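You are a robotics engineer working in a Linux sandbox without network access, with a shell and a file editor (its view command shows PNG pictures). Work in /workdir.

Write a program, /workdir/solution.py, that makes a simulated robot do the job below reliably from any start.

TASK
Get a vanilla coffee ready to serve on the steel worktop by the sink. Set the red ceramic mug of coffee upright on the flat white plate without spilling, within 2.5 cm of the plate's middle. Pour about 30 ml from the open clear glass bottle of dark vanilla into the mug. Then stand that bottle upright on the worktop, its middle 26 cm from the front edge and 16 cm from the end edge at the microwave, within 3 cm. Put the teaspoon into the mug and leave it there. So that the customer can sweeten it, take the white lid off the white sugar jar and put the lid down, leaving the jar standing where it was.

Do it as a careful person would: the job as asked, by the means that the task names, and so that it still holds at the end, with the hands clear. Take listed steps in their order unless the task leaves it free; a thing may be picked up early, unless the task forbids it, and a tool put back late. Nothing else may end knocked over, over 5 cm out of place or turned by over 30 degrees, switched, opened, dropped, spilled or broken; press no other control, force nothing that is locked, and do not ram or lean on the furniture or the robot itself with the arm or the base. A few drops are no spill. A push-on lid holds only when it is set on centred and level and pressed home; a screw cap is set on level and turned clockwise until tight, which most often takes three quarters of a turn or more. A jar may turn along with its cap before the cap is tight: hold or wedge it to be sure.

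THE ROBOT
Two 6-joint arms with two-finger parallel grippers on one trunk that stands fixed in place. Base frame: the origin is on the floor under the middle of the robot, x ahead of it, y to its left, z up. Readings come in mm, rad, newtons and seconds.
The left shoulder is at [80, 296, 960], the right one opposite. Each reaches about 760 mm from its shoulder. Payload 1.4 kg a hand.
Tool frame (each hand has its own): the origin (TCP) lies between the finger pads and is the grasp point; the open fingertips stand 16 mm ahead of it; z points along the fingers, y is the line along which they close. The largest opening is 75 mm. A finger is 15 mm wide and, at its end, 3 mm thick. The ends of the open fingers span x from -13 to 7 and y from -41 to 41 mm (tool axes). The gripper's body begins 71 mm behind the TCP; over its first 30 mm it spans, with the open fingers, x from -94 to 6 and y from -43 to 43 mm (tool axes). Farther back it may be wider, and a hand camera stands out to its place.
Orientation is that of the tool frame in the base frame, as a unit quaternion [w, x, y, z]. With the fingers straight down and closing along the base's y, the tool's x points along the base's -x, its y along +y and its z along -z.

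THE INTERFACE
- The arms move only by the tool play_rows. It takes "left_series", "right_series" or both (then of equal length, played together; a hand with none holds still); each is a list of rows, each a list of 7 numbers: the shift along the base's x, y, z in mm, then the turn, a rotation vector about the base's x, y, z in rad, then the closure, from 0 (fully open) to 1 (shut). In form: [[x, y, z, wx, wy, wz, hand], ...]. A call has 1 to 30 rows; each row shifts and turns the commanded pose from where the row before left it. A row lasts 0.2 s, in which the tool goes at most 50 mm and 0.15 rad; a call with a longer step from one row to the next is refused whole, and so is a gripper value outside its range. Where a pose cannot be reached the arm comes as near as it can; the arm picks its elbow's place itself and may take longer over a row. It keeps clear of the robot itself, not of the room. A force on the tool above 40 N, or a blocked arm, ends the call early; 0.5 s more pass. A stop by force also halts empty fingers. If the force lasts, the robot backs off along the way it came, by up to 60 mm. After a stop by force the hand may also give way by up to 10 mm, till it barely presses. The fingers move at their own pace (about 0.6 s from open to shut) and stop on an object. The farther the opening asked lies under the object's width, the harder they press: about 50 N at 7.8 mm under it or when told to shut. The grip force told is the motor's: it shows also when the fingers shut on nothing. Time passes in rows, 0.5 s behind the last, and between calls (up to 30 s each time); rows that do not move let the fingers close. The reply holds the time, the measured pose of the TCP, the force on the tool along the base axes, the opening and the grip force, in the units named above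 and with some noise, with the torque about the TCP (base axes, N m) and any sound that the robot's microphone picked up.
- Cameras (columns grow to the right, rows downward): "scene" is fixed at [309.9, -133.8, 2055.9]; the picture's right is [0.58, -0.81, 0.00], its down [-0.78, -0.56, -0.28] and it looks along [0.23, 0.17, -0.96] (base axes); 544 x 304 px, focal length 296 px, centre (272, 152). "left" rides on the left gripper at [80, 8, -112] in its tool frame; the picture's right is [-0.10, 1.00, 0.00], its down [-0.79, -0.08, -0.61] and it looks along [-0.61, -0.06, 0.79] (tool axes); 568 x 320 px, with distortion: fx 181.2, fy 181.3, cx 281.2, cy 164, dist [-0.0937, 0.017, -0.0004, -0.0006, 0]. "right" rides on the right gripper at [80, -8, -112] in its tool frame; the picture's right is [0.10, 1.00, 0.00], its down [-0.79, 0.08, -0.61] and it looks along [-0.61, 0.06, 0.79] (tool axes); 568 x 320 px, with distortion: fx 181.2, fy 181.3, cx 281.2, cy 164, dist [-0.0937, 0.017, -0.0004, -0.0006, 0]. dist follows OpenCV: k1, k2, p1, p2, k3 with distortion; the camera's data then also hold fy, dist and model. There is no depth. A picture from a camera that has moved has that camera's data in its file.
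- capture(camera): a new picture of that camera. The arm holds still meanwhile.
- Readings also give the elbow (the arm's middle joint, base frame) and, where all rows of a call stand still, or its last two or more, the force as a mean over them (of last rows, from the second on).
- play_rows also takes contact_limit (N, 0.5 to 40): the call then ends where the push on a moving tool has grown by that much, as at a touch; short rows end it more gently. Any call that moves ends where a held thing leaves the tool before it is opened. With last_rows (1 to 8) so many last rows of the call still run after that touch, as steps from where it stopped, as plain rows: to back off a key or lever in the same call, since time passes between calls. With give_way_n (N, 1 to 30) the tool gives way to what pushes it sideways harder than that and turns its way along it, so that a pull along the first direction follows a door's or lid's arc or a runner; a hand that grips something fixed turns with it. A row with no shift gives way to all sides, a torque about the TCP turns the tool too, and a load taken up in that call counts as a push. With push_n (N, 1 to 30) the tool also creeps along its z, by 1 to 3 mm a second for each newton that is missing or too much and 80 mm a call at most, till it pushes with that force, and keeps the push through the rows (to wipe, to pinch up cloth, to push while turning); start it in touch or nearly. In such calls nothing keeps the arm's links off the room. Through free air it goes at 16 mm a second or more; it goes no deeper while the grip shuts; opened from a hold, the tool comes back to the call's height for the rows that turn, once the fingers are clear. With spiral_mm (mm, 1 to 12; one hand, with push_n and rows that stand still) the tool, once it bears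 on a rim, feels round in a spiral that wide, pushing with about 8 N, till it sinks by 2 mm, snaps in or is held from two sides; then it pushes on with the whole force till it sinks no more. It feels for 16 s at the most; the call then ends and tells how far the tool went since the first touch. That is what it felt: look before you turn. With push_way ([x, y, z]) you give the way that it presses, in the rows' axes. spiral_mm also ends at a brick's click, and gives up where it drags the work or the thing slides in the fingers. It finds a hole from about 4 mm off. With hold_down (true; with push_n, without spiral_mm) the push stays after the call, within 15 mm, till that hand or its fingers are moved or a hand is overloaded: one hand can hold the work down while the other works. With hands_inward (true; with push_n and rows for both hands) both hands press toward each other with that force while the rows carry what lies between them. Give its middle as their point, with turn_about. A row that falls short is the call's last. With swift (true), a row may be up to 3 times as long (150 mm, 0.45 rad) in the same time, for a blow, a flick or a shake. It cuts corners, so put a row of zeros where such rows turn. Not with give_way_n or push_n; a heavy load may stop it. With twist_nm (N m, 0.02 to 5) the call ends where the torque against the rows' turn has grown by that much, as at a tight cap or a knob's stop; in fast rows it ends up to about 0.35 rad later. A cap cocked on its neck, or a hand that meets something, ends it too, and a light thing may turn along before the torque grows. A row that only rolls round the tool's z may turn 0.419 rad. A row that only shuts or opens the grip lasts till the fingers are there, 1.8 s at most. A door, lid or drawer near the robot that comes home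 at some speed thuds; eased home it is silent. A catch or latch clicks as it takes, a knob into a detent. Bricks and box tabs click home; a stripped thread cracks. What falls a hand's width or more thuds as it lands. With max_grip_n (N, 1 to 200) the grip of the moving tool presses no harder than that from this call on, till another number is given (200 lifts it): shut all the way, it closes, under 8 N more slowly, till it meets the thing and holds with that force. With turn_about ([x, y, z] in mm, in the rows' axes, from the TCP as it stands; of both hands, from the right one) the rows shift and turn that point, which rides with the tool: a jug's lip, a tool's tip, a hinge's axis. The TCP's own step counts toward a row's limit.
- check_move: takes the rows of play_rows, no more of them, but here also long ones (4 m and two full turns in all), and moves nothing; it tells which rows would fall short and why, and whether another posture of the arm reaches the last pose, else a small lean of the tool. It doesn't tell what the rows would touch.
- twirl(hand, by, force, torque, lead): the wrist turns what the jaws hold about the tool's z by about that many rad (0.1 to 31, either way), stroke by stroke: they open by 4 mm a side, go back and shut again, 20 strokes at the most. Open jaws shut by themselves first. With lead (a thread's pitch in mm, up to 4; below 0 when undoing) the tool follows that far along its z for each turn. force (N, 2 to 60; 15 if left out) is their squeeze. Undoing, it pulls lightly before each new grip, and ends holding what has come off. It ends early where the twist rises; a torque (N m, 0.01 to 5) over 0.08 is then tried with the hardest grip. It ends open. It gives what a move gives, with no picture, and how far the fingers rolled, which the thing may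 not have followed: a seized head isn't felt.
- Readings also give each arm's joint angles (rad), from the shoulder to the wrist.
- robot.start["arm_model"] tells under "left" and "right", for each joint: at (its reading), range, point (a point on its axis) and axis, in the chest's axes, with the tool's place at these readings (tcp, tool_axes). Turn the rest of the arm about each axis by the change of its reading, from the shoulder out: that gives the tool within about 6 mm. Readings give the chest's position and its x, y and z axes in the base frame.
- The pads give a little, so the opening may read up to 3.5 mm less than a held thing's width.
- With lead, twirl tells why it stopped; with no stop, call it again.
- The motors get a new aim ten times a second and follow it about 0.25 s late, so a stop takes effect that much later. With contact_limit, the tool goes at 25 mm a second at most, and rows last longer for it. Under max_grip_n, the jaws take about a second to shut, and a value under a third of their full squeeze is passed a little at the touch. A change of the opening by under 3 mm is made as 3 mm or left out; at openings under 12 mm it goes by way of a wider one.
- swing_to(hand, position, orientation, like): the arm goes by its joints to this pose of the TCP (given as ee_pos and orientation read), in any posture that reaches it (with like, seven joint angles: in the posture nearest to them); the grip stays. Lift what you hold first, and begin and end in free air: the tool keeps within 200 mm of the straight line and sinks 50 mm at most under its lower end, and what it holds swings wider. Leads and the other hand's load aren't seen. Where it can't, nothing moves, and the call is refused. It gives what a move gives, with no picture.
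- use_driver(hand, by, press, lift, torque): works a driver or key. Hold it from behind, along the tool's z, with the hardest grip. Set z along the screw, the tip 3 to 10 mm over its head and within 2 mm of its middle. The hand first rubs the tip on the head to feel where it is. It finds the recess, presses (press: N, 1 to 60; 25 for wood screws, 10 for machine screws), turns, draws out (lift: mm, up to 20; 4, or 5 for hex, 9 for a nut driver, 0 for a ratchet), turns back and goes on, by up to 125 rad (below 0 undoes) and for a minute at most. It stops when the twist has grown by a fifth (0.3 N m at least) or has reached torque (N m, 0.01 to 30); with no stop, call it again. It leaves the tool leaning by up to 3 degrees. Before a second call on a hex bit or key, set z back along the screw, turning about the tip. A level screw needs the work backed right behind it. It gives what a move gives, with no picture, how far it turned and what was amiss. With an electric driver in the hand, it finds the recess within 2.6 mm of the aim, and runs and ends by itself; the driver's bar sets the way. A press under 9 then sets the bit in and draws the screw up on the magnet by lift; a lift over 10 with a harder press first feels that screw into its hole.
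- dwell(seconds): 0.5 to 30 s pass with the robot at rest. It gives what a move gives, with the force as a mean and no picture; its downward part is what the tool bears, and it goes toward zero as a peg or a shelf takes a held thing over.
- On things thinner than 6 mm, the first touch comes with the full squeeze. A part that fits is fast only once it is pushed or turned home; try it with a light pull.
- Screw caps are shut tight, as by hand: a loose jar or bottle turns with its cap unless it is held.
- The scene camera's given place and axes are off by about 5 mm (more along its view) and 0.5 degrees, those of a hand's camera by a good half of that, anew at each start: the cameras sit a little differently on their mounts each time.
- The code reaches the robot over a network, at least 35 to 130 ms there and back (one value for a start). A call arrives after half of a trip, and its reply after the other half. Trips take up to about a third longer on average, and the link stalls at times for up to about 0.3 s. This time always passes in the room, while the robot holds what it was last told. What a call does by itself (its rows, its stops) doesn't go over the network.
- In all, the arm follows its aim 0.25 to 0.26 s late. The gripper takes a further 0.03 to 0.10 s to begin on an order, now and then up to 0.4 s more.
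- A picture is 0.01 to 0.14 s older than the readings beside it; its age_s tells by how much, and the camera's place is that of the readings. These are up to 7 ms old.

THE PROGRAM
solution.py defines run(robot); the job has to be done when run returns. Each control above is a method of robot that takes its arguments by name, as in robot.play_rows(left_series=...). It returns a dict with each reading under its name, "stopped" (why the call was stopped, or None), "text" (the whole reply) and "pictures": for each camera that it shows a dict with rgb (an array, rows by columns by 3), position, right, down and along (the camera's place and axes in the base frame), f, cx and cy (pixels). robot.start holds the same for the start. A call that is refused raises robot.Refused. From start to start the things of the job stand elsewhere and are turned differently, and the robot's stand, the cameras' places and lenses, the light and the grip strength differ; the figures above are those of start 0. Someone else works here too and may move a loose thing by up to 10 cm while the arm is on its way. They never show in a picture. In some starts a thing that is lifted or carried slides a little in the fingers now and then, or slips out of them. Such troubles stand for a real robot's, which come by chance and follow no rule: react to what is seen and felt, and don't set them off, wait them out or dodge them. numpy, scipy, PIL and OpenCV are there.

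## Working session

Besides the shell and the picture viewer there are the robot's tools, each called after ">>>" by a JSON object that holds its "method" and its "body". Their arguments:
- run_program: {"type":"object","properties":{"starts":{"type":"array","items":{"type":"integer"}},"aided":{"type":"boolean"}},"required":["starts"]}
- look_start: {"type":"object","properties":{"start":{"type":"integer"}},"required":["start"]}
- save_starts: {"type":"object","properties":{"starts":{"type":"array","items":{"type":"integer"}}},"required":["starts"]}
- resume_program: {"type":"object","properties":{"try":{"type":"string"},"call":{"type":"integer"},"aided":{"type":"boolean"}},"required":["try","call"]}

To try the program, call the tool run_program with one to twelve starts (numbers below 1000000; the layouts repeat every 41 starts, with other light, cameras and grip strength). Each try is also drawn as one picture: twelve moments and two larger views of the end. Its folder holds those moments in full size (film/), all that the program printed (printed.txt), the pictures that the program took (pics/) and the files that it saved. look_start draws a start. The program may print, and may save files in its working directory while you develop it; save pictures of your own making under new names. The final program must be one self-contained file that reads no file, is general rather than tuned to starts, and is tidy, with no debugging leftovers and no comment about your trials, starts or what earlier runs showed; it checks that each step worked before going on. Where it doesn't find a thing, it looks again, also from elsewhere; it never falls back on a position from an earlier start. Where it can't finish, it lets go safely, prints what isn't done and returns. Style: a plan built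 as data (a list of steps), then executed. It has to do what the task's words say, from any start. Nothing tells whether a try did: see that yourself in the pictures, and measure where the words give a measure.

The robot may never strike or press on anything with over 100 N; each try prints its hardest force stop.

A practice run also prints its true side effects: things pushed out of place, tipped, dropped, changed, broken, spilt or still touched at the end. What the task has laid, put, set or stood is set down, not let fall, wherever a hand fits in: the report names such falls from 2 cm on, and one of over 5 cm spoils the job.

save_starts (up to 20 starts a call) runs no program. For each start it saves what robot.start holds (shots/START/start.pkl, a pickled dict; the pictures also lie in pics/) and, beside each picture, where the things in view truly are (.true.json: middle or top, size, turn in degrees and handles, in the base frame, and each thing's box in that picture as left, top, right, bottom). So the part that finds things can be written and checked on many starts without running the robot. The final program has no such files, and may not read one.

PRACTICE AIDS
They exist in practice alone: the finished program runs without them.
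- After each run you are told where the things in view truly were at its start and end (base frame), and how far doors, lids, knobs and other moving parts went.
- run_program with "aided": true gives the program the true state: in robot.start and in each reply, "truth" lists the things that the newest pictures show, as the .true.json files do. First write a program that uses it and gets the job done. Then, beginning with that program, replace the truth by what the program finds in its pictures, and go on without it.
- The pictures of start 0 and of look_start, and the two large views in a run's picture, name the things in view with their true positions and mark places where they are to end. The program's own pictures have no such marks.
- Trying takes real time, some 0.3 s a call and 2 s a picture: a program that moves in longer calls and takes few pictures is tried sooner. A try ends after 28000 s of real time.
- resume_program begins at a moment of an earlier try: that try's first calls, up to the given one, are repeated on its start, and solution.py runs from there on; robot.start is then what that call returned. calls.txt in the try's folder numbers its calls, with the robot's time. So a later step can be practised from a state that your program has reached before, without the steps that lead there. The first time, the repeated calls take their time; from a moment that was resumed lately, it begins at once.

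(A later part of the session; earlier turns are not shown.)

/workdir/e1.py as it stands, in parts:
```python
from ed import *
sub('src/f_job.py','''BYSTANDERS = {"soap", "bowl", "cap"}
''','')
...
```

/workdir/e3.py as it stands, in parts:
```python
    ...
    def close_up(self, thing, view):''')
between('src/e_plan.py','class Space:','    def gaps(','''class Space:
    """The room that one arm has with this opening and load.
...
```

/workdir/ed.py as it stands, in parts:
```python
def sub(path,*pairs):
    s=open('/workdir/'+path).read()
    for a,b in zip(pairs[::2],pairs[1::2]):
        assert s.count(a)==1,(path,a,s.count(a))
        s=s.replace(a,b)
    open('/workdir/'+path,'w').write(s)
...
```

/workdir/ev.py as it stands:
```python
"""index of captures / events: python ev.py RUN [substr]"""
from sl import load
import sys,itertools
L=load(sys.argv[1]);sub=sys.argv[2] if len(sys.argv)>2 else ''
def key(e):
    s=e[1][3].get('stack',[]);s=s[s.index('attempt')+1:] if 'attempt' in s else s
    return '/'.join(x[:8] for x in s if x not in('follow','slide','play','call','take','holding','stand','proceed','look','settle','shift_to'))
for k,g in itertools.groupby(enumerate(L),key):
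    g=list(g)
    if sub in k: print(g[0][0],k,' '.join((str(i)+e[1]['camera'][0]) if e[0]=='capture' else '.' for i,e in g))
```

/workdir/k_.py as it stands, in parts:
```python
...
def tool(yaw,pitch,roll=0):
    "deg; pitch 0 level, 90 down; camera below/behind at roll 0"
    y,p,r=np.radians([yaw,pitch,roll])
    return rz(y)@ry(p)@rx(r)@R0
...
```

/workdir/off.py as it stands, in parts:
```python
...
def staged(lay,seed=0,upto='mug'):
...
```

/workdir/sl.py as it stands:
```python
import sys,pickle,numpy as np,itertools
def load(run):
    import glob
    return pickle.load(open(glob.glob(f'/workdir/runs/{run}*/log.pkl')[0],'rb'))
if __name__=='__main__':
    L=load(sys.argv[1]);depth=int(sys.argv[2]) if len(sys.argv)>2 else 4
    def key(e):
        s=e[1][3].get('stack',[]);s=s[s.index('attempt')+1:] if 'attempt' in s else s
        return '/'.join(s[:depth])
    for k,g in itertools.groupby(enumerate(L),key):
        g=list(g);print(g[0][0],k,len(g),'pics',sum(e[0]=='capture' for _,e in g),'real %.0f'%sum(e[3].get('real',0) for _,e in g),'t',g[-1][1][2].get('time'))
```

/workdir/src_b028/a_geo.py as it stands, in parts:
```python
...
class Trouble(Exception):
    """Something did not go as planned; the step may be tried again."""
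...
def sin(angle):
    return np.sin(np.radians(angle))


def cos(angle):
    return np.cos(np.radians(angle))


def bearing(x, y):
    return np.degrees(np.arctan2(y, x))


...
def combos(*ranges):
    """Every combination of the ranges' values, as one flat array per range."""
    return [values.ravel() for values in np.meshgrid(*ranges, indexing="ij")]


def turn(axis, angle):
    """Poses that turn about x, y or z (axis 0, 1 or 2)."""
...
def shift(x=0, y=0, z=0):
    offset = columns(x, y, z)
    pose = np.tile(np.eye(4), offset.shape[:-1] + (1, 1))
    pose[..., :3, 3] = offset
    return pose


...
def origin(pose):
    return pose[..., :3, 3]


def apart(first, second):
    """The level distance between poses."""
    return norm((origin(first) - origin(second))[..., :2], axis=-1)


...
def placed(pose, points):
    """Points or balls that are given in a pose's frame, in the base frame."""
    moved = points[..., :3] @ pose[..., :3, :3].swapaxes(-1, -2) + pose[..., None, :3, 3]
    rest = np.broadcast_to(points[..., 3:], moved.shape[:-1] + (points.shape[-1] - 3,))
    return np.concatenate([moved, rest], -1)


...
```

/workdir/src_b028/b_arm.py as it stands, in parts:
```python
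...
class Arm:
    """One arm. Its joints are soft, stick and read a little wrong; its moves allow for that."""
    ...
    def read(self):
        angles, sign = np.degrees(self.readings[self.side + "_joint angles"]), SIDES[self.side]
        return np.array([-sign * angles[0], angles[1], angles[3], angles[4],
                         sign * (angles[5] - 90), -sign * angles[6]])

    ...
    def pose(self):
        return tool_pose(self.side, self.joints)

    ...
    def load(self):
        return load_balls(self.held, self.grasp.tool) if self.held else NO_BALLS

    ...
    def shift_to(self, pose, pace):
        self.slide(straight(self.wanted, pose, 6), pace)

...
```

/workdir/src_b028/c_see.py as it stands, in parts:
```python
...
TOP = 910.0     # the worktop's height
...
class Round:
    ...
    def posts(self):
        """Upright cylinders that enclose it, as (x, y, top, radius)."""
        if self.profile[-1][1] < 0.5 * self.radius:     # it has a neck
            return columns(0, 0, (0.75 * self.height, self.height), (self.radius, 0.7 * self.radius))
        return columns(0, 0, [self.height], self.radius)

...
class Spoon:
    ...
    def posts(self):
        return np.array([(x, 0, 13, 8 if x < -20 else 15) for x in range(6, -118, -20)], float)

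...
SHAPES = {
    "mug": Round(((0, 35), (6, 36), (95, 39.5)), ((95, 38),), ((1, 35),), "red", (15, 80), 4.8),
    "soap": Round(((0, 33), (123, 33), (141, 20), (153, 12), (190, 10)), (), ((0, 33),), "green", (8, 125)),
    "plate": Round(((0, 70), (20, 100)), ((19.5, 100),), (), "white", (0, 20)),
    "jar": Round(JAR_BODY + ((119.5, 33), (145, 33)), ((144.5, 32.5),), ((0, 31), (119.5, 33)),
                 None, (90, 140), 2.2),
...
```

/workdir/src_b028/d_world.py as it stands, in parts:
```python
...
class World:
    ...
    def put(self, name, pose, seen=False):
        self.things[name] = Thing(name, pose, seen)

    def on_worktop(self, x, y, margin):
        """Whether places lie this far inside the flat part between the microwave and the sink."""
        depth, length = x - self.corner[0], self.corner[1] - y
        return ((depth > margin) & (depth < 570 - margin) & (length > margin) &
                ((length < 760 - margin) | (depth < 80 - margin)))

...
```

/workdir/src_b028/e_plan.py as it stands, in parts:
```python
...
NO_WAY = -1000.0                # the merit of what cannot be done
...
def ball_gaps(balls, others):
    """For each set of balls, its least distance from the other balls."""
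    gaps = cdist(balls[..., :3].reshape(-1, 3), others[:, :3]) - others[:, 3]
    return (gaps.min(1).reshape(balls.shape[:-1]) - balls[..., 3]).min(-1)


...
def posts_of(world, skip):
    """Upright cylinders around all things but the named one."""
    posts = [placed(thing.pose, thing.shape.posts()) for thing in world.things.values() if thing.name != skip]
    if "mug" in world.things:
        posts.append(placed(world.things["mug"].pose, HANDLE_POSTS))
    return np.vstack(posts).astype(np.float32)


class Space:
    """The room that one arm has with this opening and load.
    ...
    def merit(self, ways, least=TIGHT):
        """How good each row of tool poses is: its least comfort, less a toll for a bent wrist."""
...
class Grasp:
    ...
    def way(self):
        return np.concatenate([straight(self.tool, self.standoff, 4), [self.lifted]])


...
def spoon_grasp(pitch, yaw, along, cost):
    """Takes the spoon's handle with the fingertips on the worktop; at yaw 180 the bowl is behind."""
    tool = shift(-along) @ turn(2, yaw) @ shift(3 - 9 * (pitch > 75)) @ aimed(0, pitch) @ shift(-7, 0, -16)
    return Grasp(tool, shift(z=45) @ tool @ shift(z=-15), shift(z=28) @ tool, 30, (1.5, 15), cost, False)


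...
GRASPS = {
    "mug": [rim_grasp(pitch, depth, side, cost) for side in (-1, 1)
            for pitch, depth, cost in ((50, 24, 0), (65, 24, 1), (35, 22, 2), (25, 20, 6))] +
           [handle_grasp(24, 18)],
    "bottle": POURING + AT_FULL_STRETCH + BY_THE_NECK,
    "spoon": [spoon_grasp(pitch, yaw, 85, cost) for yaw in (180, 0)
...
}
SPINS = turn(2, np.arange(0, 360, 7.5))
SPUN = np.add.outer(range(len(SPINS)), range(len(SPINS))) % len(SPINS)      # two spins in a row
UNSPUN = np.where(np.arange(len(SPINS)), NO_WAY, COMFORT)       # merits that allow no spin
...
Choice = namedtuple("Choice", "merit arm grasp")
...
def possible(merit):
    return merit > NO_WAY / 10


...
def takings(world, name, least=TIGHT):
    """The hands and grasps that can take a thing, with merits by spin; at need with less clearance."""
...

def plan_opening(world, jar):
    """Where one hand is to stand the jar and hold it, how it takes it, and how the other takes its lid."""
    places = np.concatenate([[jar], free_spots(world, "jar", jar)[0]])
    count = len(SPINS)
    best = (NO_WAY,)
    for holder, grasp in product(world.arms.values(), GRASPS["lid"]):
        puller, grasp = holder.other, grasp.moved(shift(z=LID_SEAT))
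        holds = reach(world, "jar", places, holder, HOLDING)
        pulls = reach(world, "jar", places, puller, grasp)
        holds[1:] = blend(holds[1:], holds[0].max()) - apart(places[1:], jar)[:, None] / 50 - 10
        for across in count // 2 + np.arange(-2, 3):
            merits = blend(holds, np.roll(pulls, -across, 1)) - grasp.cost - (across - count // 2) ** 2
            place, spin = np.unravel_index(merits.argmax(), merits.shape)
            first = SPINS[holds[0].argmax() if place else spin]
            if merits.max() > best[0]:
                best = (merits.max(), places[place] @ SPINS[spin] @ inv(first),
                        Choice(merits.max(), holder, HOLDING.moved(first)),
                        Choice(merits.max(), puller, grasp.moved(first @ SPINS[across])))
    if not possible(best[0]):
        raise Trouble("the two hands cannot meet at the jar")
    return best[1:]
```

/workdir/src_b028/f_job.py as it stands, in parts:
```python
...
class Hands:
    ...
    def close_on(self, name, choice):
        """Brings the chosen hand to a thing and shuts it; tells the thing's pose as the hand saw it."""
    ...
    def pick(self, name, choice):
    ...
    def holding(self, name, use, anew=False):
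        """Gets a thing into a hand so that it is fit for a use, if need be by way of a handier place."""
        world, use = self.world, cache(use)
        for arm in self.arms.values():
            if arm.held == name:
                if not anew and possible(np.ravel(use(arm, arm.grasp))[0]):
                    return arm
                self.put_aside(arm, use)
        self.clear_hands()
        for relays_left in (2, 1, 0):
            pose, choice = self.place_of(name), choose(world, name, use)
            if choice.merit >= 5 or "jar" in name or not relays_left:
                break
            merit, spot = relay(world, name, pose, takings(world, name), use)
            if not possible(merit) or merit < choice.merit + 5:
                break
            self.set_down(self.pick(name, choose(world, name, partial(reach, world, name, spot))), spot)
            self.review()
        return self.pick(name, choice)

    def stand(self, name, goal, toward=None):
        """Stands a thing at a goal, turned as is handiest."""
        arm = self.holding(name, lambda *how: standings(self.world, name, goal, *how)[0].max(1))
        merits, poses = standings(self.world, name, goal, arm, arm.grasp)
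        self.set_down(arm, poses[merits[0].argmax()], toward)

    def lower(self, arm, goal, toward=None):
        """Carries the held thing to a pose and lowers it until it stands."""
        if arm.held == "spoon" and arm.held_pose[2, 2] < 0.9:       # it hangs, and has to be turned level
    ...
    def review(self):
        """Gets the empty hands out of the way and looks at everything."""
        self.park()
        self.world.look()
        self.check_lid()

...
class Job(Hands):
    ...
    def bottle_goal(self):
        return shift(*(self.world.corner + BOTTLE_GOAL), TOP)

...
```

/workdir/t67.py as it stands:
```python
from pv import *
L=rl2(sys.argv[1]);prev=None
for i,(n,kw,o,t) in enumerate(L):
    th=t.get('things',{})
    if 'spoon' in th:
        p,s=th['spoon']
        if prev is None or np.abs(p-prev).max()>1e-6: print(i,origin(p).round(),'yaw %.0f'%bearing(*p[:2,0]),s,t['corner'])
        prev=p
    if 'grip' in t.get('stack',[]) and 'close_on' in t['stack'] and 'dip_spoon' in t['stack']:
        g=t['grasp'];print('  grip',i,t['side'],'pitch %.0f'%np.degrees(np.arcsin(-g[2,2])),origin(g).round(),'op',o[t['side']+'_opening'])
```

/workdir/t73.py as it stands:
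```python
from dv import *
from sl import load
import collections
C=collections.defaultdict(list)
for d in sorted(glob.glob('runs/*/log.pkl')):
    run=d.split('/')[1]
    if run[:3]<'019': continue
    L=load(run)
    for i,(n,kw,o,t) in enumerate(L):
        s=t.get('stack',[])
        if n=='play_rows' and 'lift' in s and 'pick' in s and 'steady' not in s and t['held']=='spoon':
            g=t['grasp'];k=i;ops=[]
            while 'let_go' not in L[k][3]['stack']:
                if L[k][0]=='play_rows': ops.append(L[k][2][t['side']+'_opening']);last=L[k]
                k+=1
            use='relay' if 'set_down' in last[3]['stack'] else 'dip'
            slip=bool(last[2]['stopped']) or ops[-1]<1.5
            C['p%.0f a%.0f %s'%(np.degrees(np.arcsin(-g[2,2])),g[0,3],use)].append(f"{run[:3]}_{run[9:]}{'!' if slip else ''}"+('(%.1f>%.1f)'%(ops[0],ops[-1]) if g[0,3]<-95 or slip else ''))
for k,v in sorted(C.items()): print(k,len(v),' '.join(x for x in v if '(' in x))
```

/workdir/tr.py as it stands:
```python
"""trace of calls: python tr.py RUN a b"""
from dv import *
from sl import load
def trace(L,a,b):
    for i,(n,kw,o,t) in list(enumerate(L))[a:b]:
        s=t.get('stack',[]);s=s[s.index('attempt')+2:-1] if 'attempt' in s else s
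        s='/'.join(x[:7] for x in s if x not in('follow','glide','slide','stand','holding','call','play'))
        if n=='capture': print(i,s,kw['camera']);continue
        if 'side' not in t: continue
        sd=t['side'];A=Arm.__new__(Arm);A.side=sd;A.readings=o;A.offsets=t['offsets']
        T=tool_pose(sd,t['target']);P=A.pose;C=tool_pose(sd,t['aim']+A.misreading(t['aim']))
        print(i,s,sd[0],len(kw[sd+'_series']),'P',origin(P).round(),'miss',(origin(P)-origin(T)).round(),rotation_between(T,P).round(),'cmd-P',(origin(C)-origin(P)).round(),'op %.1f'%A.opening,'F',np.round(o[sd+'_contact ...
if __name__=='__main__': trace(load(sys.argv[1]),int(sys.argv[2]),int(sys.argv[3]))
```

```bash
cd /workdir && sed -i "s/while 'let_go' not in/while k<len(L) and 'let_go' not in/" t73.py && python t73.py
```

```text
p42 a-81 relay 4 
p42 a-89 dip 1 019_86!(0.0>0.0)
p42 a-89 relay 4 
p55 a-85 relay 14 
p70 a-104 dip 58 019_109(7.7>7.7) 019_112(8.0>8.0) 019_116(7.8>7.8) 019_124(8.1>8.1) 019_132(7.7>7.7) 020_12(7.8>7.8) 020_157(8.2>8.2) 020_33(7.8>7.9) 020_5(8.2>8.2) 020_72(7.8>7.8) 020_78(8.0>8.0) 021_12(7.8>7.8) 021_19(8.0>8.0) 021_78(8.0>8.0) 022_212(7.8>7.8) 022_219(8.2>8.2) 022_220(7.8>7.8) 022_221(7.6>7.6) 023_227(7.8>7.7) 023_229(8.0>7.7) 023_231(7.3>7.3) 023_237(8.0>8.0) 023_240(8.2>8.2) 023_241(8.2>7.8) 023_244(8.0>8.0) 023_245(7.9>7.9) 024_410(7.8>7.8) 024_411(7.8>7.8) 024_415(8.0>8.0) 024_419(7.8>7.8) 024_420!(8.0>0.0) 024_420(8.0>8.0) 024_427(7.7>7.7) 024_431(7.8>7.8) 024_440(8.0>8.0) 025_220(7.8>7.8) 025_231(7.7>7.7) 025_415(8.2>8.2) 025_427!(7.7>0.0) 025_427(7.7>7.7) 026_838(7.6>7.6) 026_839(8.0>8.0) 026_843(7.6>7.6) 026_847(7.9>7.9) 026_851(7.8>7.8) 026_853(7.7>7.7) 026_854(8.1>8.1) 027_853!(0.0>0.0) 027_853(7.9>7.9) 028_1231(7.8>8.1) 028_1237(7.8>7.8) 028_1243(8.1>8.1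) 028_1246(7.8>7.8) 028_1254(7.8>7.8) 028_1257(7.8>7.8) 028_1262!(7.7>0.0) 028_1262!(7.3>0.0) 028_853(7.9>7.9)
p70 a-81 relay 11 
p70 a-89 dip 2 
p80 a-83 dip 2 
p80 a-87 relay 1 
p90 a-84 relay 6 
p90 a-86 dip 25 
```

```bash
cd /workdir && cat > t74.py <<'E'
from off import *
def sg(pitch,yaw,along,opening,width=(1.5,15)):
    return replace(spoon_grasp(pitch,yaw,along,8),opening=opening,width=width)
sets={'now':GRASPS['spoon'],
 'narrow':[sg(p,y,a,20) for p in(90,70,50) for y in(0,180) for a in(100,)],
 'neck':[sg(p,y,a,20) for p in(90,70,50) for y in(0,180) for a in(42,)],
 'bowl':[sg(p,y,3,42) for p in(90,70,50) for y in(0,180)],
 'drag':[sg(p,y,0,0) for p in(80,60) for y in range(0,360,45)]}
rng=np.random.default_rng(0);R=[]
for lay in (32,1,4,13,20,24,29,8):
    j,w,l,r=staged(lay);pl=w.things['plate'].pose;w.put('bottle',j.bottle_goal(),True)
    n=0
    while n<25:
        an=rng.uniform(120,270);p=shift(*(origin(pl)[:2]+rng.uniform(90,220)*np.array([cos(an),sin(an)])),TOP)@turn(2,rng.uniform(0,360))
        if lay==32 and n==0: p=shift(503,-191,TOP)@turn(2,158)
        own=placed(p,SHAPES['spoon'].posts());d=(norm(own[:,:2]-origin(pl)[:2],axis=1)-own[:,3]+5).min()
        if not 85<d<125 or not w.on_worktop(own[:,0],own[:,1],10).all() or ball_gaps(own*(1,1,0,1),placed(w.things['jar'].pose,SHAPES['jar'].posts())*(1,1,0,1))<0: continue
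        n+=1;w.put('spoon',p,True);row=[]
        for k,gs in sets.items():
            row.append(max(Space(w,a,g.opening,skip='spoon').merit((p@g.way())[None],-2)[0] for a in(l,r) for g in gs))
        R.append(row)
        if lay==32 and n==1: print(np.round(row))
R=np.array(R);ok=R>-100
print(dict(zip(sets,ok.mean(0))))
for k,name in enumerate(sets): print('now+',name,(ok[:,0]|ok[:,k]).mean())
print('all pinches',ok[:,:4].any(1).mean(),'now+neck+bowl',ok[:,[0,2,3]].any(1).mean(),'all',ok.any(1).mean())
E
python t74.py
```

```text
[-1000. -1000. -1000.     2.    16.]
{'now': np.float64(0.53), 'narrow': np.float64(0.475), 'neck': np.float64(0.5), 'bowl': np.float64(0.385), 'drag': np.float64(0.54)}
now+ now 0.53
now+ narrow 0.545
now+ neck 0.58
now+ bowl 0.635
now+ drag 0.7
all pinches 0.65 now+neck+bowl 0.64 all 0.735
```

```bash
cd /workdir && python - <<'E'
s=open('t74.py').read()
s=s.replace(""" 'drag':[sg(p,y,0,0) for p in(80,60) for y in range(0,360,45)]}""",""" 'drag':[sg(p,y,0,0) for p in(80,60,42) for y in range(0,360,30)],
 'dragh':[sg(p,y,100,0) for p in(80,60,42) for y in range(0,360,30)],
 'low':[sg(30,y,a,30) for y in(0,180) for a in(100,60)],
 'skew':[sg(p,y+k,90,34) for p in(80,60,42) for y in(0,180) for k in(-25,25)]}""")
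s=s.replace("        R.append(row)\n","        R.append(row)\n        if max(row)<-100: print(lay,origin(p)[:2].round(),'%.0f'%bearing(*p[:2,0]),'bowl d%.0f handle d%.0f'%(apart(p,pl),apart(p@shift(-100),pl)),'jar %.0f'%apart(p,w.things['jar'].pose))\n")
s+="print('now+drag+dragh',ok[:,[0,4,5]].any(1).mean(),'now+skew+bowl+neck',ok[:,[0,2,3,7]].any(1).mean(),'now+skew+drag',ok[:,[0,4,7]].any(1).mean())\n"
open('t74.py','w').write(s)
E
python t74.py
```

```text
[-1000. -1000. -1000.     2.    22.    -0. -1000. -1000.]
4 [621. -65.] 137 bowl d100 handle d150 jar 327
13 [568.  37.] -52 bowl d104 handle d204 jar 152
{'now': np.float64(0.53), 'narrow': np.float64(0.475), 'neck': np.float64(0.5), 'bowl': np.float64(0.385), 'drag': np.float64(0.88), 'dragh': np.float64(0.825), 'low': np.float64(0.205), 'skew': np.float64(0.675)}
now+ now 0.53
now+ narrow 0.545
now+ neck 0.58
now+ bowl 0.635
now+ drag 0.945
now+ dragh 0.83
now+ low 0.53
now+ skew 0.695
all pinches 0.65 now+neck+bowl 0.64 all 0.99
now+drag+dragh 0.985 now+skew+bowl+neck 0.78 now+skew+drag 0.97
```

```bash
cd /workdir && python t67.py 028_start853 | head; python ev.py 028_start853 open_jar | cut -c1-90 | tr '\n' ';'; echo; python t67.py 028_start828 | head -30; python ev.py 028_start828 | awk '$1>250' | cut -c1-70 | tr '\n' ';' | cut -c1-4200; echo; python t67.py 028_start1257
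```

```text
16 [ 320. -218.  910.] yaw -81 True [296. 350.]
52 [ 312. -218.  910.] yaw -84 True [294. 348.]
84 [ 320. -219.  910.] yaw -79 True [294. 350.]
155 [ 315. -218.  910.] yaw -82 True [294. 348.]
  grip 293 right pitch 70 [-104.    0.   17.] op 11.9
314 [ 314. -223.  910.] yaw -81 True [292. 348.]
  grip 324 right pitch 70 [-104.    0.   17.] op 7.9
336 [ 525. -141.  942.] yaw -165 False [292. 348.]
342 open_jar/close_on/travel . 343r . 345r . 347r;348 open_jar/close_on . .;350 open_jar/close_on/grip .;351 open_jar/lower/carry/lift .;352 open_jar/lower/carry/lift/steady .;353 open_jar/lower/carry .;354 open_jar/lower/touch_do . .;356 open_jar/relax .;360 open_jar/clear_ha/put_asid/set_down/lower/carry/lift .;361 open_jar/clear_ha/put_asid/set_down/lower/carry .;362 open_jar/clear_ha/put_asid/set_down/lower/touch_do . .;364 open_jar/clear_ha/put_asid/set_down/let_go/relax .;365 open_jar/clear_ha/put_asid/set_down/let_go/grip .;366 open_jar/clear_ha/put_asid/set_down/let_go .;367 open_jar/clear_ha/put_asid/review/park/travel .;368 open_jar/clear_ha/put_asid/review 368s 369l 370r;371 open_jar/close_on/travel . 372r . 374r . 376r;377 open_jar/close_on . .;379 open_jar/close_on/grip .;380 open_jar/close_on/travel . 381l . 383l . 385l;386 open_jar/close_on . . .;389 open_jar/close_on/grip .;390 open_jar/pull_lid/bear . .;392 open_jar/pull_lid .;393 open_jar/let_go/relax .;394 open_jar/let_go/grip .;395 open_jar/let_go .;
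16 [487.  21. 910.] yaw -84 True [446. 598.]
  grip 147 left pitch 55 [-85.   0.  17.] op 6.5
153 [476.  88. 910.] yaw -84 False [446. 598.]
159 [477.  89. 910.] yaw -77 True [446. 598.]
  grip 168 left pitch 70 [-81.   0.  17.] op 6.1
174 [476.  88. 910.] yaw -84 False [446. 598.]
180 [462.  89. 910.] yaw -84 True [446. 598.]
188 [510.  46. 910.] yaw -86 True [446. 598.]
205 [512.  51. 910.] yaw -85 True [448. 600.]
  grip 215 left pitch 55 [-85.   0.  17.] op 6.5
221 [478.  90. 910.] yaw -85 False [448. 600.]
227 [474.  88. 910.] yaw -79 True [448. 600.]
  grip 236 left pitch 90 [-86.   0.  16.] op 6.8
253 [694.  44. 946.] yaw 165 False [448. 600.]
252 dip_spoo/let_go/relax .;253 dip_spoo/let_go/grip .;254 dip_spoo/let_go .;255 review/park/travel .;256 review 256s 257l 258r;259 open_jar/close_on/travel . 260l . 262l . 264l;265 open_jar/close_on . .;267 open_jar/close_on/grip .;268 open_jar/lower/carry/lift .;269 open_jar/lower/carry/lift/steady . . .;272 open_jar/lower/carry . .;274 open_jar/lower/carry/steady . . .;277 open_jar/lower/touch_do . .;279 open_jar/relax .;280 review 280s 281l 282r;283 survey/clear_ha/put_asid/set_down/lower/carry/lift .;284 survey/clear_ha/put_asid/set_down/lower/carry . .;286 survey/clear_ha/put_asid/set_down/lower/carry/steady .;287 survey/clear_ha/put_asid/set_down/lower/touch_do . .;289 survey/clear_ha/put_asid/set_down/let_go/relax .;290 survey/clear_ha/put_asid/set_down/let_go/grip .;291 survey/clear_ha/put_asid/set_down/let_go .;292 survey/clear_ha/put_asid/review/park/travel .;293 survey/clear_ha/put_asid/review 293s 294l 295r;296 survey 296s 297l 298r . 300l . 302l . . 305r . 307r .;309 open_jar/close_on/travel . 310l . 312l . 314l;315 open_jar/close_on . .;317 open_jar/close_on/grip .;318 open_jar/lower/carry/lift .;319 open_jar/lower/carry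 . .;321 open_jar/lower/carry/steady .;322 open_jar/lower/touch_do . .;324 open_jar/relax .;325 review 325s 326l 327r;328 survey/clear_ha/put_asid/set_down/lower/carry/lift .;329 survey/clear_ha/put_asid/set_down/lower/carry/lift/steady .;330 survey/clear_ha/put_asid/set_down/lower/carry . .;332 survey/clear_ha/put_asid/set_down/lower/touch_do . .;334 survey/clear_ha/put_asid/set_down/let_go/relax .;335 survey/clear_ha/put_asid/set_down/let_go/grip .;336 survey/clear_ha/put_asid/set_down/let_go .;337 survey/clear_ha/put_asid/review/park/travel .;338 survey/clear_ha/put_asid/review 338s 339l 340r;341 survey 341s 342l 343r . 345l . 347l . . 350r . 352r .;354 open_jar/close_on/travel . 355r . 357r . 359r;360 open_jar/close_on . .;362 open_jar/close_on/grip .;363 open_jar/lower/carry/lift .;364 open_jar/lower/carry/lift/steady .;365 open_jar/lower/carry . .;367 open_jar/lower/touch_do . .;369 open_jar/relax .;370 open_jar/close_on/travel . 371l . 373l . 375l;376 open_jar/close_on . . . . .;381 open_jar/close_on/grip .;382 open_jar/pull_lid/bear . .;384 open_jar/pull_lid .;385 open_jar/relax .;386 review 386s 387l 388r;389 lay_lid/put_asid/set_down/lower/carry . .;391 lay_lid/put_asid/set_down/lower/touch_do . . .;394 lay_lid/put_asid/set_down/let_go/relax .;395 lay_lid/put_asid/set_down/let_go/grip .;396 lay_lid/put_asid/set_down/let_go .;397 lay_lid/put_asid/review/park/travel .;398 lay_lid/put_asid/review 398s 399l 400r;401 review 401s 402l 403r;404 return_j/put_asid/set_down/lower/carry/lift .;405 return_j/put_asid/set_down/lower/carry . .;407 return_j/put_asid/set_down/lower/touch_do . .;409 return_j/put_asid/set_down/let_go/relax .;410 return_j/put_asid/set_down/let_go/grip .;411 return_j/put_asid/set_down/let_go .;412 return_j/put_asid/review/park/travel .;413 return_j/put_asid/review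 413s 414l 415r;416 return_j/pick/close_on/travel . 417l . 419l . 421l;422 return_j/pick/close_on . .;424 return_j/pick/close_on/grip .;425 return_j/pick/lift .;426 return_j/pick/lift/steady .;427 return_j/set_down/lower/carry . .;429 return_j/set_down/lower/touch_do . .;431 return_j/set_down/let_go/relax .;432 return_j/set_down/let_go/grip .;433 return_j/set_down/let_go .;434 review/park/travel .;435 review 435s 436l 437r;

16 [ 348. -239.  910.] yaw 150 True [296. 248.]
184 [ 346. -240.  910.] yaw 151 True [296. 248.]
197 [ 343. -240.  910.] yaw 151 True [294. 248.]
  grip 209 right pitch 70 [-104.    0.   17.] op 7.8
223 [ 609. -202.  942.] yaw -165 False [294. 248.]
```

```bash
cd /workdir && python tr.py 028_start828 266 280 | cut -c1-170; python tr.py 028_start828 316 325 | cut -c1-170; python tr.py 028_start853 349 357 | cut -c1-170; python tr.py 028_start853 290 296 | cut -c1-170; cat > t75.py <<'E'
from pv import *
for d in sorted(glob.glob('runs/02[2-9]*/log.pkl')):
    from sl import load
    run=d.split('/')[1];L=load(run);s=''
    for i,(n,kw,o,t) in enumerate(L):
        st=t.get('stack',[])
        if n=='play_rows' and 'open_jar' in st and 'relax' in st and st[st.index('open_jar')+1]=='relax' and t['held']=='jar':
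            A=Arm.__new__(Arm);A.side=t['side'];A.readings=o;A.offsets=t['offsets'];s+=' %.0f'%((A.pose@inv(t['grasp']))[2,3]-TOP)
    if s: print(run[:3]+'_'+run[9:],s,end=';')
E
python t75.py;  python pv.py 028_start828 3 1 264 280 281 314 326 
```

```text
266 close_o/shift_t l 6 P [556. 295. 980.] miss [-1.  0. -0.] [-0. -0.  0.] cmd-P [ 3. -2.  2.] op 75.0 F [-4. -1.  1.] pull 0.0 
267 close_o/grip l 2 P [556. 294. 980.] miss [-1. -1. -1.] [-0.  0. -0.] cmd-P [ 2. -1.  2.] op 46.9 F [-4.  1.  0.] pull 0.0 
268 lower/carry/lift/shift_t l 7 P [ 559.  294. 1012.] miss [ 2. -0. 10.] [-0. -2. -0.] cmd-P [ 4. -2. 25.] op 47.5 F [ 0. -1. -5.] pull 2.2 
269 lower/carry/lift/steady/settle l 3 P [ 560.  295. 1011.] miss [3. 1. 9.] [-0. -1.  0.] cmd-P [ 3. -1.  4.] op 47.5 F [-3. -0. -0.] pull 2.2 
270 lower/carry/lift/steady/settle l 3 P [ 559.  293. 1011.] miss [ 3. -1.  9.] [ 0. -2.  0.] cmd-P [ -3.  -3. -11.] op 47.5 F [-1.  1.  3.] pull 2.2 
271 lower/carry/lift/steady/settle l 3 P [ 559.  295. 1009.] miss [3. 1. 7.] [ 0. -1. -0.] cmd-P [ -6.  -2. -17.] op 47.5 F [-1. -1.  4.] pull 2.2 
272 lower/carry/proceed l 24 P [ 532.   96. 1009.] miss [ 24. 181.   8.] [-1. -2. 46.] cmd-P [ -6.  -5. -12.] op 47.5 F [-3.  2.  1.] pull 2.2 
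273 lower/carry/proceed l 24 P [ 503.  -83. 1008.] miss [-5.  3.  7.] [-0.  1. -1.] cmd-P [ -5.  -5. -10.] op 47.5 F [-9.  4. -1.] pull 2.2 
274 lower/carry/proceed/steady/settle l 3 P [ 505.  -87. 1008.] miss [-4. -2.  7.] [-1.  0. -1.] cmd-P [ -1.  -2. -22.] op 47.5 F [-7.  3.  2.] pull 2.2 
275 lower/carry/proceed/steady/settle l 3 P [ 509.  -86. 1007.] miss [ 0. -1.  6.] [-1. -1. -1.] cmd-P [ -0.   2. -29.] op 47.5 F [-2.  0.  3.] pull 2.2 
276 lower/carry/proceed/steady/settle l 3 P [ 508.  -88. 1007.] miss [-1. -3.  6.] [-1. -1. -1.] cmd-P [ -1.   1. -28.] op 47.5 F [-5.  2.  2.] pull 2.2 
277 lower/touch_d/shift_t l 5 P [ 509.  -92. 1006.] miss [-0. -7. 27.] [-3. -3. -2.] cmd-P [ -3.   6. -49.] op 47.5 F [ 6. -2.  9.] pull 2.2 
278 lower/touch_d/shift_t l 5 P [ 509.  -93. 1003.] miss [ 0. -8. 34.] [-4. -4. -2.] cmd-P [ -6.  11. -77.] op 47.5 F [ 3. -0. 12.] pull 0.0 
279 relax l 6 P [ 508.  -91. 1009.] miss [-1.  2.  6.] [-1. -0. -0.] cmd-P [ 2. -1.  5.] op 47.5 F [-6.  2. -5.] pull 0.0 
316 close_o/shift_t l 6 P [525. -87. 979.] miss [-1. -0.  1.] [ 0. -0. -0.] cmd-P [-1. -4. -5.] op 75.0 F [-5.  4. -0.] pull 0.0 
317 close_o/grip l 2 P [525. -87. 980.] miss [-1. -1.  1.] [-0. -0. -0.] cmd-P [-1. -4. -5.] op 46.9 F [-5.  3.  0.] pull 0.0 
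318 lower/carry/lift/shift_t l 7 P [ 527.  -88. 1007.] miss [ 2. -2.  5.] [-1. -1. -0.] cmd-P [ 1. -6. 31.] op 46.9 F [ 1.  0. -4.] pull 2.2 
319 lower/carry/proceed l 16 P [ 516.  -88. 1007.] miss [ 5. -1.  6.] [-1. -0. 26.] cmd-P [ 4. -3.  9.] op 46.8 F [-10.   5.  -3.] pull 2.2 
320 lower/carry/proceed l 16 P [ 509.  -88. 1006.] miss [-2. -1.  5.] [-0. -1. -0.] cmd-P [-0. -2.  6.] op 46.8 F [-9.  2. -4.] pull 2.2 
321 lower/carry/proceed/steady/settle l 3 P [ 513.  -88. 1003.] miss [ 3. -1.  2.] [-1. -0. -0.] cmd-P [-2. -0. -1.] op 46.8 F [-7.  1. -2.] pull 2.2 
322 lower/touch_d/shift_t l 6 P [ 510.  -88. 1003.] miss [-1. -1. 24.] [-2. -2. -1.] cmd-P [-2. -2. -9.] op 46.8 F [-5.  2.  0.] pull 2.2 
323 lower/touch_d/shift_t l 5 P [ 510.  -92. 1000.] miss [-1. -5. 31.] [-4. -3. -2.] cmd-P [ -3.   4. -41.] op 46.8 F [ 8. -3.  8.] pull 0.0 
324 relax l 5 P [ 511.  -90. 1004.] miss [1. 2. 3.] [-1. -1. -0.] cmd-P [ 1. -1.  7.] op 46.8 F [ 8. -3.  1.] pull 0.0 
349 close_o/shift_t r 5 P [461.  72. 979.] miss [-0.  0.  2.] [ 0. -0.  0.] cmd-P [ 0.  2. -3.] op 74.7 F [-3. -5.  0.] pull 0.0 
350 close_o/grip r 2 P [461.  72. 979.] miss [1. 0. 1.] [ 0. -0. -0.] cmd-P [-0.  1. -3.] op 46.8 F [-2. -3.  1.] pull 0.0 
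351 lower/carry/lift/shift_t r 7 P [ 464.   75. 1009.] miss [3. 2. 8.] [ 1. -1. -0.] cmd-P [ 2.  3. 27.] op 46.8 F [-2.  0. -4.] pull 2.2 
352 lower/carry/lift/steady/settle r 3 P [ 461.   73. 1004.] miss [0. 1. 3.] [ 0. -0.  0.] cmd-P [ 1. -0. 15.] op 46.8 F [ 3.  3. -1.] pull 2.2 
353 lower/carry/proceed r 21 P [ 351.   73. 1003.] miss [-1. -0.  2.] [ 0. -0.  0.] cmd-P [ 3.  1. 12.] op 47.0 F [-6. -3. -4.] pull 2.2 
354 lower/touch_d/shift_t r 5 P [356.  78. 997.] miss [ 4.  5. 18.] [ 3. -3.  0.] cmd-P [ -3.  -4. -16.] op 47.0 F [1. 1. 3.] pull 2.2 
355 lower/touch_d/shift_t r 5 P [357.  80. 995.] miss [ 5.  7. 26.] [ 3. -4.  0.] cmd-P [ -7. -10. -39.] op 47.0 F [-0. -1.  8.] pull 0.0 
356 relax r 5 P [356.  80. 997.] miss [-0.  1.  2.] [ 0. -0.  0.] cmd-P [-0.  1.  7.] op 47.0 F [ 0. -0. -2.] pull 0.0 
290 pick/close_o/shift_t r 5 P [ 308. -120.  959.] miss [ 2. -0.  1.] [ 0. -0.  0.] cmd-P [-0. -2. -4.] op 29.9 F [-0. -0.  2.] pull 0.0 
291 pick/close_o/touch_d/shift_t r 6 P [ 307. -117.  929.] miss [ 1. -0.  1.] [ 0. -0.  0.] cmd-P [-1. -1. -4.] op 29.9 F [ 1. -1.  3.] pull 0.0 
292 pick/close_o/touch_d/shift_t r 3 P [ 307. -118.  929.] miss [ 1. -1. 10.] [ 0. -0. -0.] cmd-P [ -2.  -1. -13.] op 29.9 F [ 2. -0.  9.] pull 0.0 
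293 pick/close_o/grip r 2 P [ 303. -119.  930.] miss [-3. -2. 12.] [ 0.  0. -1.] cmd-P [  2.   0. -15.] op 11.9 F [3. 2. 2.] pull 0.0 STOP
294 park/let_go/relax r 3 P [ 303. -119.  930.] miss [0. 0. 0.] [0. 0. 0.] cmd-P [-0. -0. -0.] op 7.7 F [0. 0. 1.] pull 0.0 
295 park/let_go/grip r 2 P [ 303. -119.  930.] miss [0. 0. 0.] [0. 0. 0.] cmd-P [-0. -0. -0.] op 29.9 F [0. 1. 1.] pull 0.0 
022_212  1;022_216  3;022_219  3;022_225  23;023_229  3;023_233  2;023_240  3;024_411  2;024_412  5;024_413  3;024_415  -1;024_416  1;024_419  -0;024_440  -1;025_415  -3;025_422  6;026_824  0;026_828  -3;026_843  4;026_851  0;026_853  1;026_854  7;027_828  -0;027_853  1;028_1231  5;028_1234  -3;028_1237  3;028_1250  1;028_1254  3;028_828  31 25 -1;028_853  19;
```

View /workdir/v/a.png

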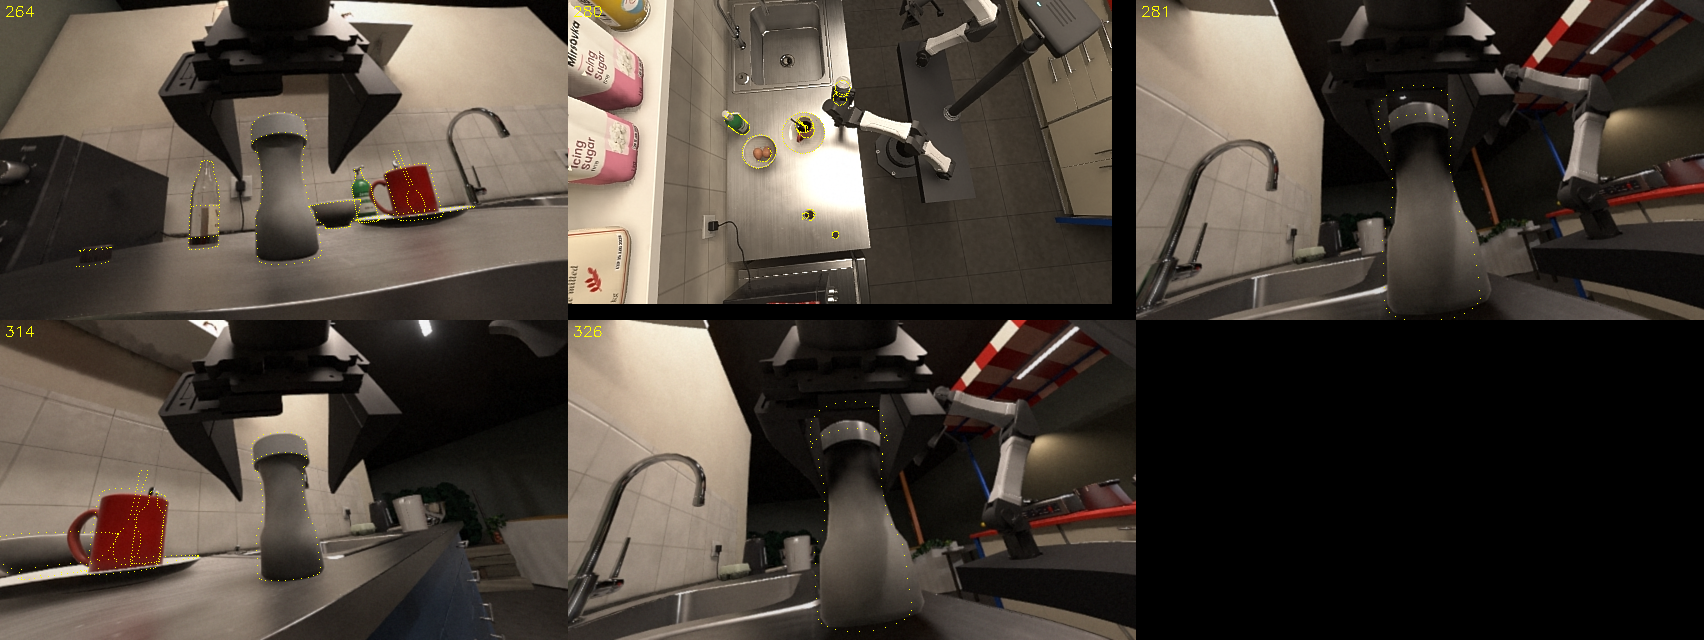

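```bash
cd /workdir && python - <<'E'
from ed import *
sub('src/e_plan.py',
'''SPINS = turn(2, np.arange(0, 360, 7.5))
''','''DRAGS = [replace(spoon_grasp(pitch, yaw, along, cost), opening=1, width=(-1, 4))      # a fingertip on it
         for pitch in (80, 60, 42) for yaw in range(0, 360, 30) for along, cost in ((2, 0), (103, 12))]
SPINS = turn(2, np.arange(0, 360, 7.5))
''',
'''def plan_opening(world, jar):
''','''def plan_drag(world):
    """How a fingertip can draw the spoon to where a hand can take it: the choice, and the shift."""
    way, far = combos(np.arange(0, 360, 20), (45, 90))
    steps = shift(*np.multiply.outer((far * cos(way), far * sin(way)), np.linspace(0, 1, 5)))
    paths = steps @ world.things["spoon"].pose
    own = placed(paths, SHAPES["spoon"].posts()) * (1, 1, 0, 1)
    gaps = ball_gaps(own, posts_of(world, "spoon") * (1, 1, 0, 1))
    free = (gaps > np.minimum(gaps[:, :1], 5) - 1).all(1) & world.on_worktop(*own[:, -1].T[:2], 20).all(0)

    def merits(arm, grasp, ways):
        return Space(world, arm, grasp.opening, skip="spoon").merit(ways, 2) - grasp.cost
    worth = np.max([merits(arm, grasp, paths[:, -1:] @ grasp.way())
                    for arm, grasp in product(world.arms.values(), GRASPS["spoon"])], 0)
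    best = Choice(NO_WAY, None, None), None
    for arm, grasp in product(world.arms.values(), DRAGS):
        ways = np.concatenate([paths @ grasp.tool, paths[:, ::4] @ grasp.standoff], 1)
        scores = np.where(free, (merits(arm, grasp, ways) + worth) / 2 - far / 30, NO_WAY)
        if scores.max() > best[0].merit:
            best = Choice(scores.max(), arm, grasp), steps[scores.argmax(), -1]
    return best


def plan_opening(world, jar):
''')
sub('src/f_job.py',
'''            self.review()
        return self.pick(name, choice)
''','''            self.review()
        if name == "spoon" and not possible(choice.merit):
            self.drag_spoon()
            raise Trouble("the spoon had to be drawn into the open")
        return self.pick(name, choice)

    def drag_spoon(self):
        choice, step = plan_drag(self.world)
        self.world.put("spoon", step @ self.close_on("spoon", choice))
        choice.arm.shift_to(step @ choice.arm.wanted, 0.2)
''')
E
bash build.sh; cat > t76.py <<'E'
from off import *
rng=np.random.default_rng(0);R=[];T=[]
for lay in (32,1,4,13,20,24,29,8)[int(sys.argv[1])::2]:
    j,w,l,r=staged(lay);pl=w.things['plate'].pose;w.put('bottle',j.bottle_goal(),True)
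    n=0
    while n<12:
        an=rng.uniform(120,270);p=shift(*(origin(pl)[:2]+rng.uniform(90,220)*np.array([cos(an),sin(an)])),TOP)@turn(2,rng.uniform(0,360))
        if lay==32 and n==0: p=shift(503,-191,TOP)@turn(2,158)
        own=placed(p,SHAPES['spoon'].posts());d=(norm(own[:,:2]-origin(pl)[:2],axis=1)-own[:,3]+5).min()
        if not 85<d<125 or not w.on_worktop(own[:,0],own[:,1],10).all() or ball_gaps(own*(1,1,0,1),placed(w.things['jar'].pose,SHAPES['jar'].posts())*(1,1,0,1))<0: continue
        w.put('spoon',p,True)
        if takings(w,'spoon'): continue
        n+=1;t=time.time();c,st=plan_drag(w);T.append(time.time()-t)
        R.append(possible(c.merit))
        if lay==32 and n<4 or not R[-1]: print(lay,origin(p)[:2].round(),'%.0f'%bearing(*p[:2,0]),'d%.0f'%d,'merit %.0f'%c.merit,c.arm and (c.arm.side,origin(c.grasp.tool).round(),np.degrees(np.arcsin(-c.grasp.tool[2,2])).round(),origin(st).round()))
print(np.mean(R),np.mean(T))
E
export OMP_NUM_THREADS=1; python t76.py 0 & python t76.py 1; wait
```

```text
32 [ 503. -191.] 158 d102 merit 20 ('right', array([-3.,  1., 17.]), np.float64(60.0), array([-23., -39.,   0.]))
32 [ 607. -303.] -126 d101 merit 18 ('right', array([ 0., -4., 16.]), np.float64(42.0), array([-34., -29.,   0.]))
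32 [ 503. -175.] 87 d111 merit 15 ('right', array([ 0.,  4., 16.]), np.float64(42.0), array([-85.,  31.,   0.]))
32 [ 593. -333.] -91 d95 merit -489 ('right', array([-2.,  1., 17.]), np.float64(60.0), array([-42.,  15.,   0.]))
32 [554. -31.] -42 d95 merit -491 ('left', array([-4.,  0., 17.]), np.float64(80.0), array([-16.,  89.,   0.]))
32 [536. -32.] -153 d109 merit -495 ('left', array([-101.,   -4.,   16.]), np.float64(42.0), array([-45.,   0.,   0.]))
32 [ 582. -254.] 86 d119 merit -489 ('right', array([-2., -1., 17.]), np.float64(60.0), array([-42., -15.,   0.]))
4 [614. -60.] 127 d90 merit -495 ('right', array([-101.,    4.,   16.]), np.float64(42.0), array([  8., -44.,   0.]))
4 [618. -64.] 153 d90 merit -493 ('left', array([-4.,  0., 17.]), np.float64(80.0), array([-45., -78.,   0.]))
4 [ 671. -183.] -80 d88 merit -489 ('right', array([-2., -4., 16.]), np.float64(42.0), array([-42., -15.,   0.]))
4 [573.   8.] -121 d85 merit -493 ('left', array([-4.,  0., 17.]), np.float64(80.0), array([-85.,  31.,   0.]))
20 [ 466. -149.] 132 d89 merit -491 ('left', array([-4.,  0., 17.]), np.float64(80.0), array([-85., -31.,   0.]))
20 [ 531. -228.] -174 d91 merit -491 ('left', array([-4.,  0., 17.]), np.float64(80.0), array([-69., -58.,   0.]))
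20 [467. -53.] -115 d117 merit -498 ('right', array([ 2., -0., 16.]), np.float64(42.0), array([23., 39.,  0.]))
29 [629.  30.] -52 d88 merit -493 ('left', array([-4.,  0., 17.]), np.float64(80.0), array([-45.,  78.,   0.]))
29 [ 649. -165.] 96 d113 merit -491 ('right', array([-2.,  4., 16.]), np.float64(42.0), array([  8., -44.,   0.]))
29 [595. -62.] 107 d93 merit -495 ('right', array([-103.,    4.,   16.]), np.float64(42.0), array([-42.,  15.,   0.]))
29 [604.  33.] -47 d108 merit -493 ('left', array([-4.,  0., 17.]), np.float64(80.0), array([-16.,  89.,   0.]))
29 [552.  85.] 124 d87 merit -495 ('left', array([-4.,  0., 17.]), np.float64(80.0), array([16., 89.,  0.]))
29 [638.  47.] -166 d98 merit -1000 None
29 [ 673. -154.] 94 d94 merit -495 ('right', array([-103.,    4.,   16.]), np.float64(42.0), array([-45.,   0.,   0.]))
0.625 0.40045922497908276
1 [423. -50.] -121 d85 merit -491 ('left', array([-4.,  0., 17.]), np.float64(80.0), array([-85.,  31.,   0.]))
1 [425. -63.] 132 d89 merit -491 ('left', array([-4.,  0., 17.]), np.float64(80.0), array([-69., -58.,   0.]))
13 [557.  22.] -95 d88 merit -493 ('left', array([-4.,  0., 17.]), np.float64(80.0), array([-69., -58.,   0.]))
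13 [ 597. -140.] -174 d91 merit -492 ('left', array([-4.,  0., 17.]), np.float64(80.0), array([-69., -58.,   0.]))
13 [ 573. -136.] 106 d102 merit -495 ('right', array([-103.,    4.,   16.]), np.float64(42.0), array([-34.,  29.,   0.]))
24 [426. 157.] 121 d89 merit -491 ('left', array([-4.,  0., 17.]), np.float64(80.0), array([-85., -31.,   0.]))
8 [612.  20.] 125 d87 merit -493 ('left', array([-4.,  0., 17.]), np.float64(80.0), array([-90.,   0.,   0.]))
8 [647. 147.] -69 d92 merit -499 ('left', array([-4.,  0., 17.]), np.float64(80.0), array([-69., -58.,   0.]))
8 [ 630. -144.] -126 d105 merit -1000 None
8 [653. -28.] 115 d86 merit -1000 None
0.7916666666666666 0.4689604938030243
```

```bash
cd /workdir && python - <<'E'
from ed import *
sub('src/e_plan.py',
"combos(np.arange(0, 360, 20), (45, 90))","combos(np.arange(0, 360, 15), (45, 90, 140, 200))",
"np.linspace(0, 1, 5)))","np.linspace(0, 1, 9)))",
"paths[:, ::4] @ grasp.standoff","paths[:, (0, -1)] @ grasp.standoff",
".merit(ways, 2) - grasp.cost",".merit(ways, 0) - grasp.cost")
E
export OMP_NUM_THREADS=1; python t76.py 0 & python t76.py 1; wait
```

```text
32 [ 503. -191.] 158 d102 merit 20 ('right', array([-3.,  1., 17.]), np.float64(60.0), array([-12., -43.,   0.]))
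32 [ 607. -303.] -126 d101 merit 20 ('right', array([ 0., -4., 16.]), np.float64(42.0), array([-78., -45.,   0.]))
32 [ 503. -175.] 87 d111 merit 16 ('right', array([ 0.,  4., 16.]), np.float64(42.0), array([-87.,  23.,   0.]))
4 [618. -64.] 153 d90 merit -493 ('left', array([-4.,  0., 17.]), np.float64(80.0), array([-45., -78.,   0.]))
4 [573.   8.] -121 d85 merit -493 ('left', array([-4.,  0., 17.]), np.float64(80.0), array([-87.,  23.,   0.]))
20 [ 466. -149.] 132 d89 merit -491 ('left', array([-4.,  0., 17.]), np.float64(80.0), array([-78., -45.,   0.]))
29 [629.  30.] -52 d88 merit -493 ('left', array([-4.,  0., 17.]), np.float64(80.0), array([-45.,  78.,   0.]))
29 [604.  33.] -47 d108 merit -493 ('left', array([-4.,  0., 17.]), np.float64(80.0), array([-23.,  87.,   0.]))
29 [552.  85.] 124 d87 merit -494 ('left', array([-4.,  0., 17.]), np.float64(80.0), array([-99., -99.,   0.]))
29 [638.  47.] -166 d98 merit -509 ('left', array([-4.,  0., 17.]), np.float64(80.0), array([-193.,  -52.,    0.]))
0.8541666666666666 0.6702931225299835
1 [423. -50.] -121 d85 merit -491 ('left', array([-4.,  0., 17.]), np.float64(80.0), array([-87.,  23.,   0.]))
1 [425. -63.] 132 d89 merit -491 ('left', array([-4.,  0., 17.]), np.float64(80.0), array([-64., -64.,   0.]))
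13 [ 597. -140.] -174 d91 merit -492 ('left', array([-4.,  0., 17.]), np.float64(80.0), array([-64., -64.,   0.]))
24 [426. 157.] 121 d89 merit -491 ('left', array([-4.,  0., 17.]), np.float64(80.0), array([-87., -23.,   0.]))
8 [612.  20.] 125 d87 merit -493 ('left', array([-4.,  0., 17.]), np.float64(80.0), array([-90.,   0.,   0.]))
8 [653. -28.] 115 d86 merit -495 ('left', array([-4.,  0., 17.]), np.float64(80.0), array([-135.,   36.,    0.]))
0.875 0.8013166934251785
```

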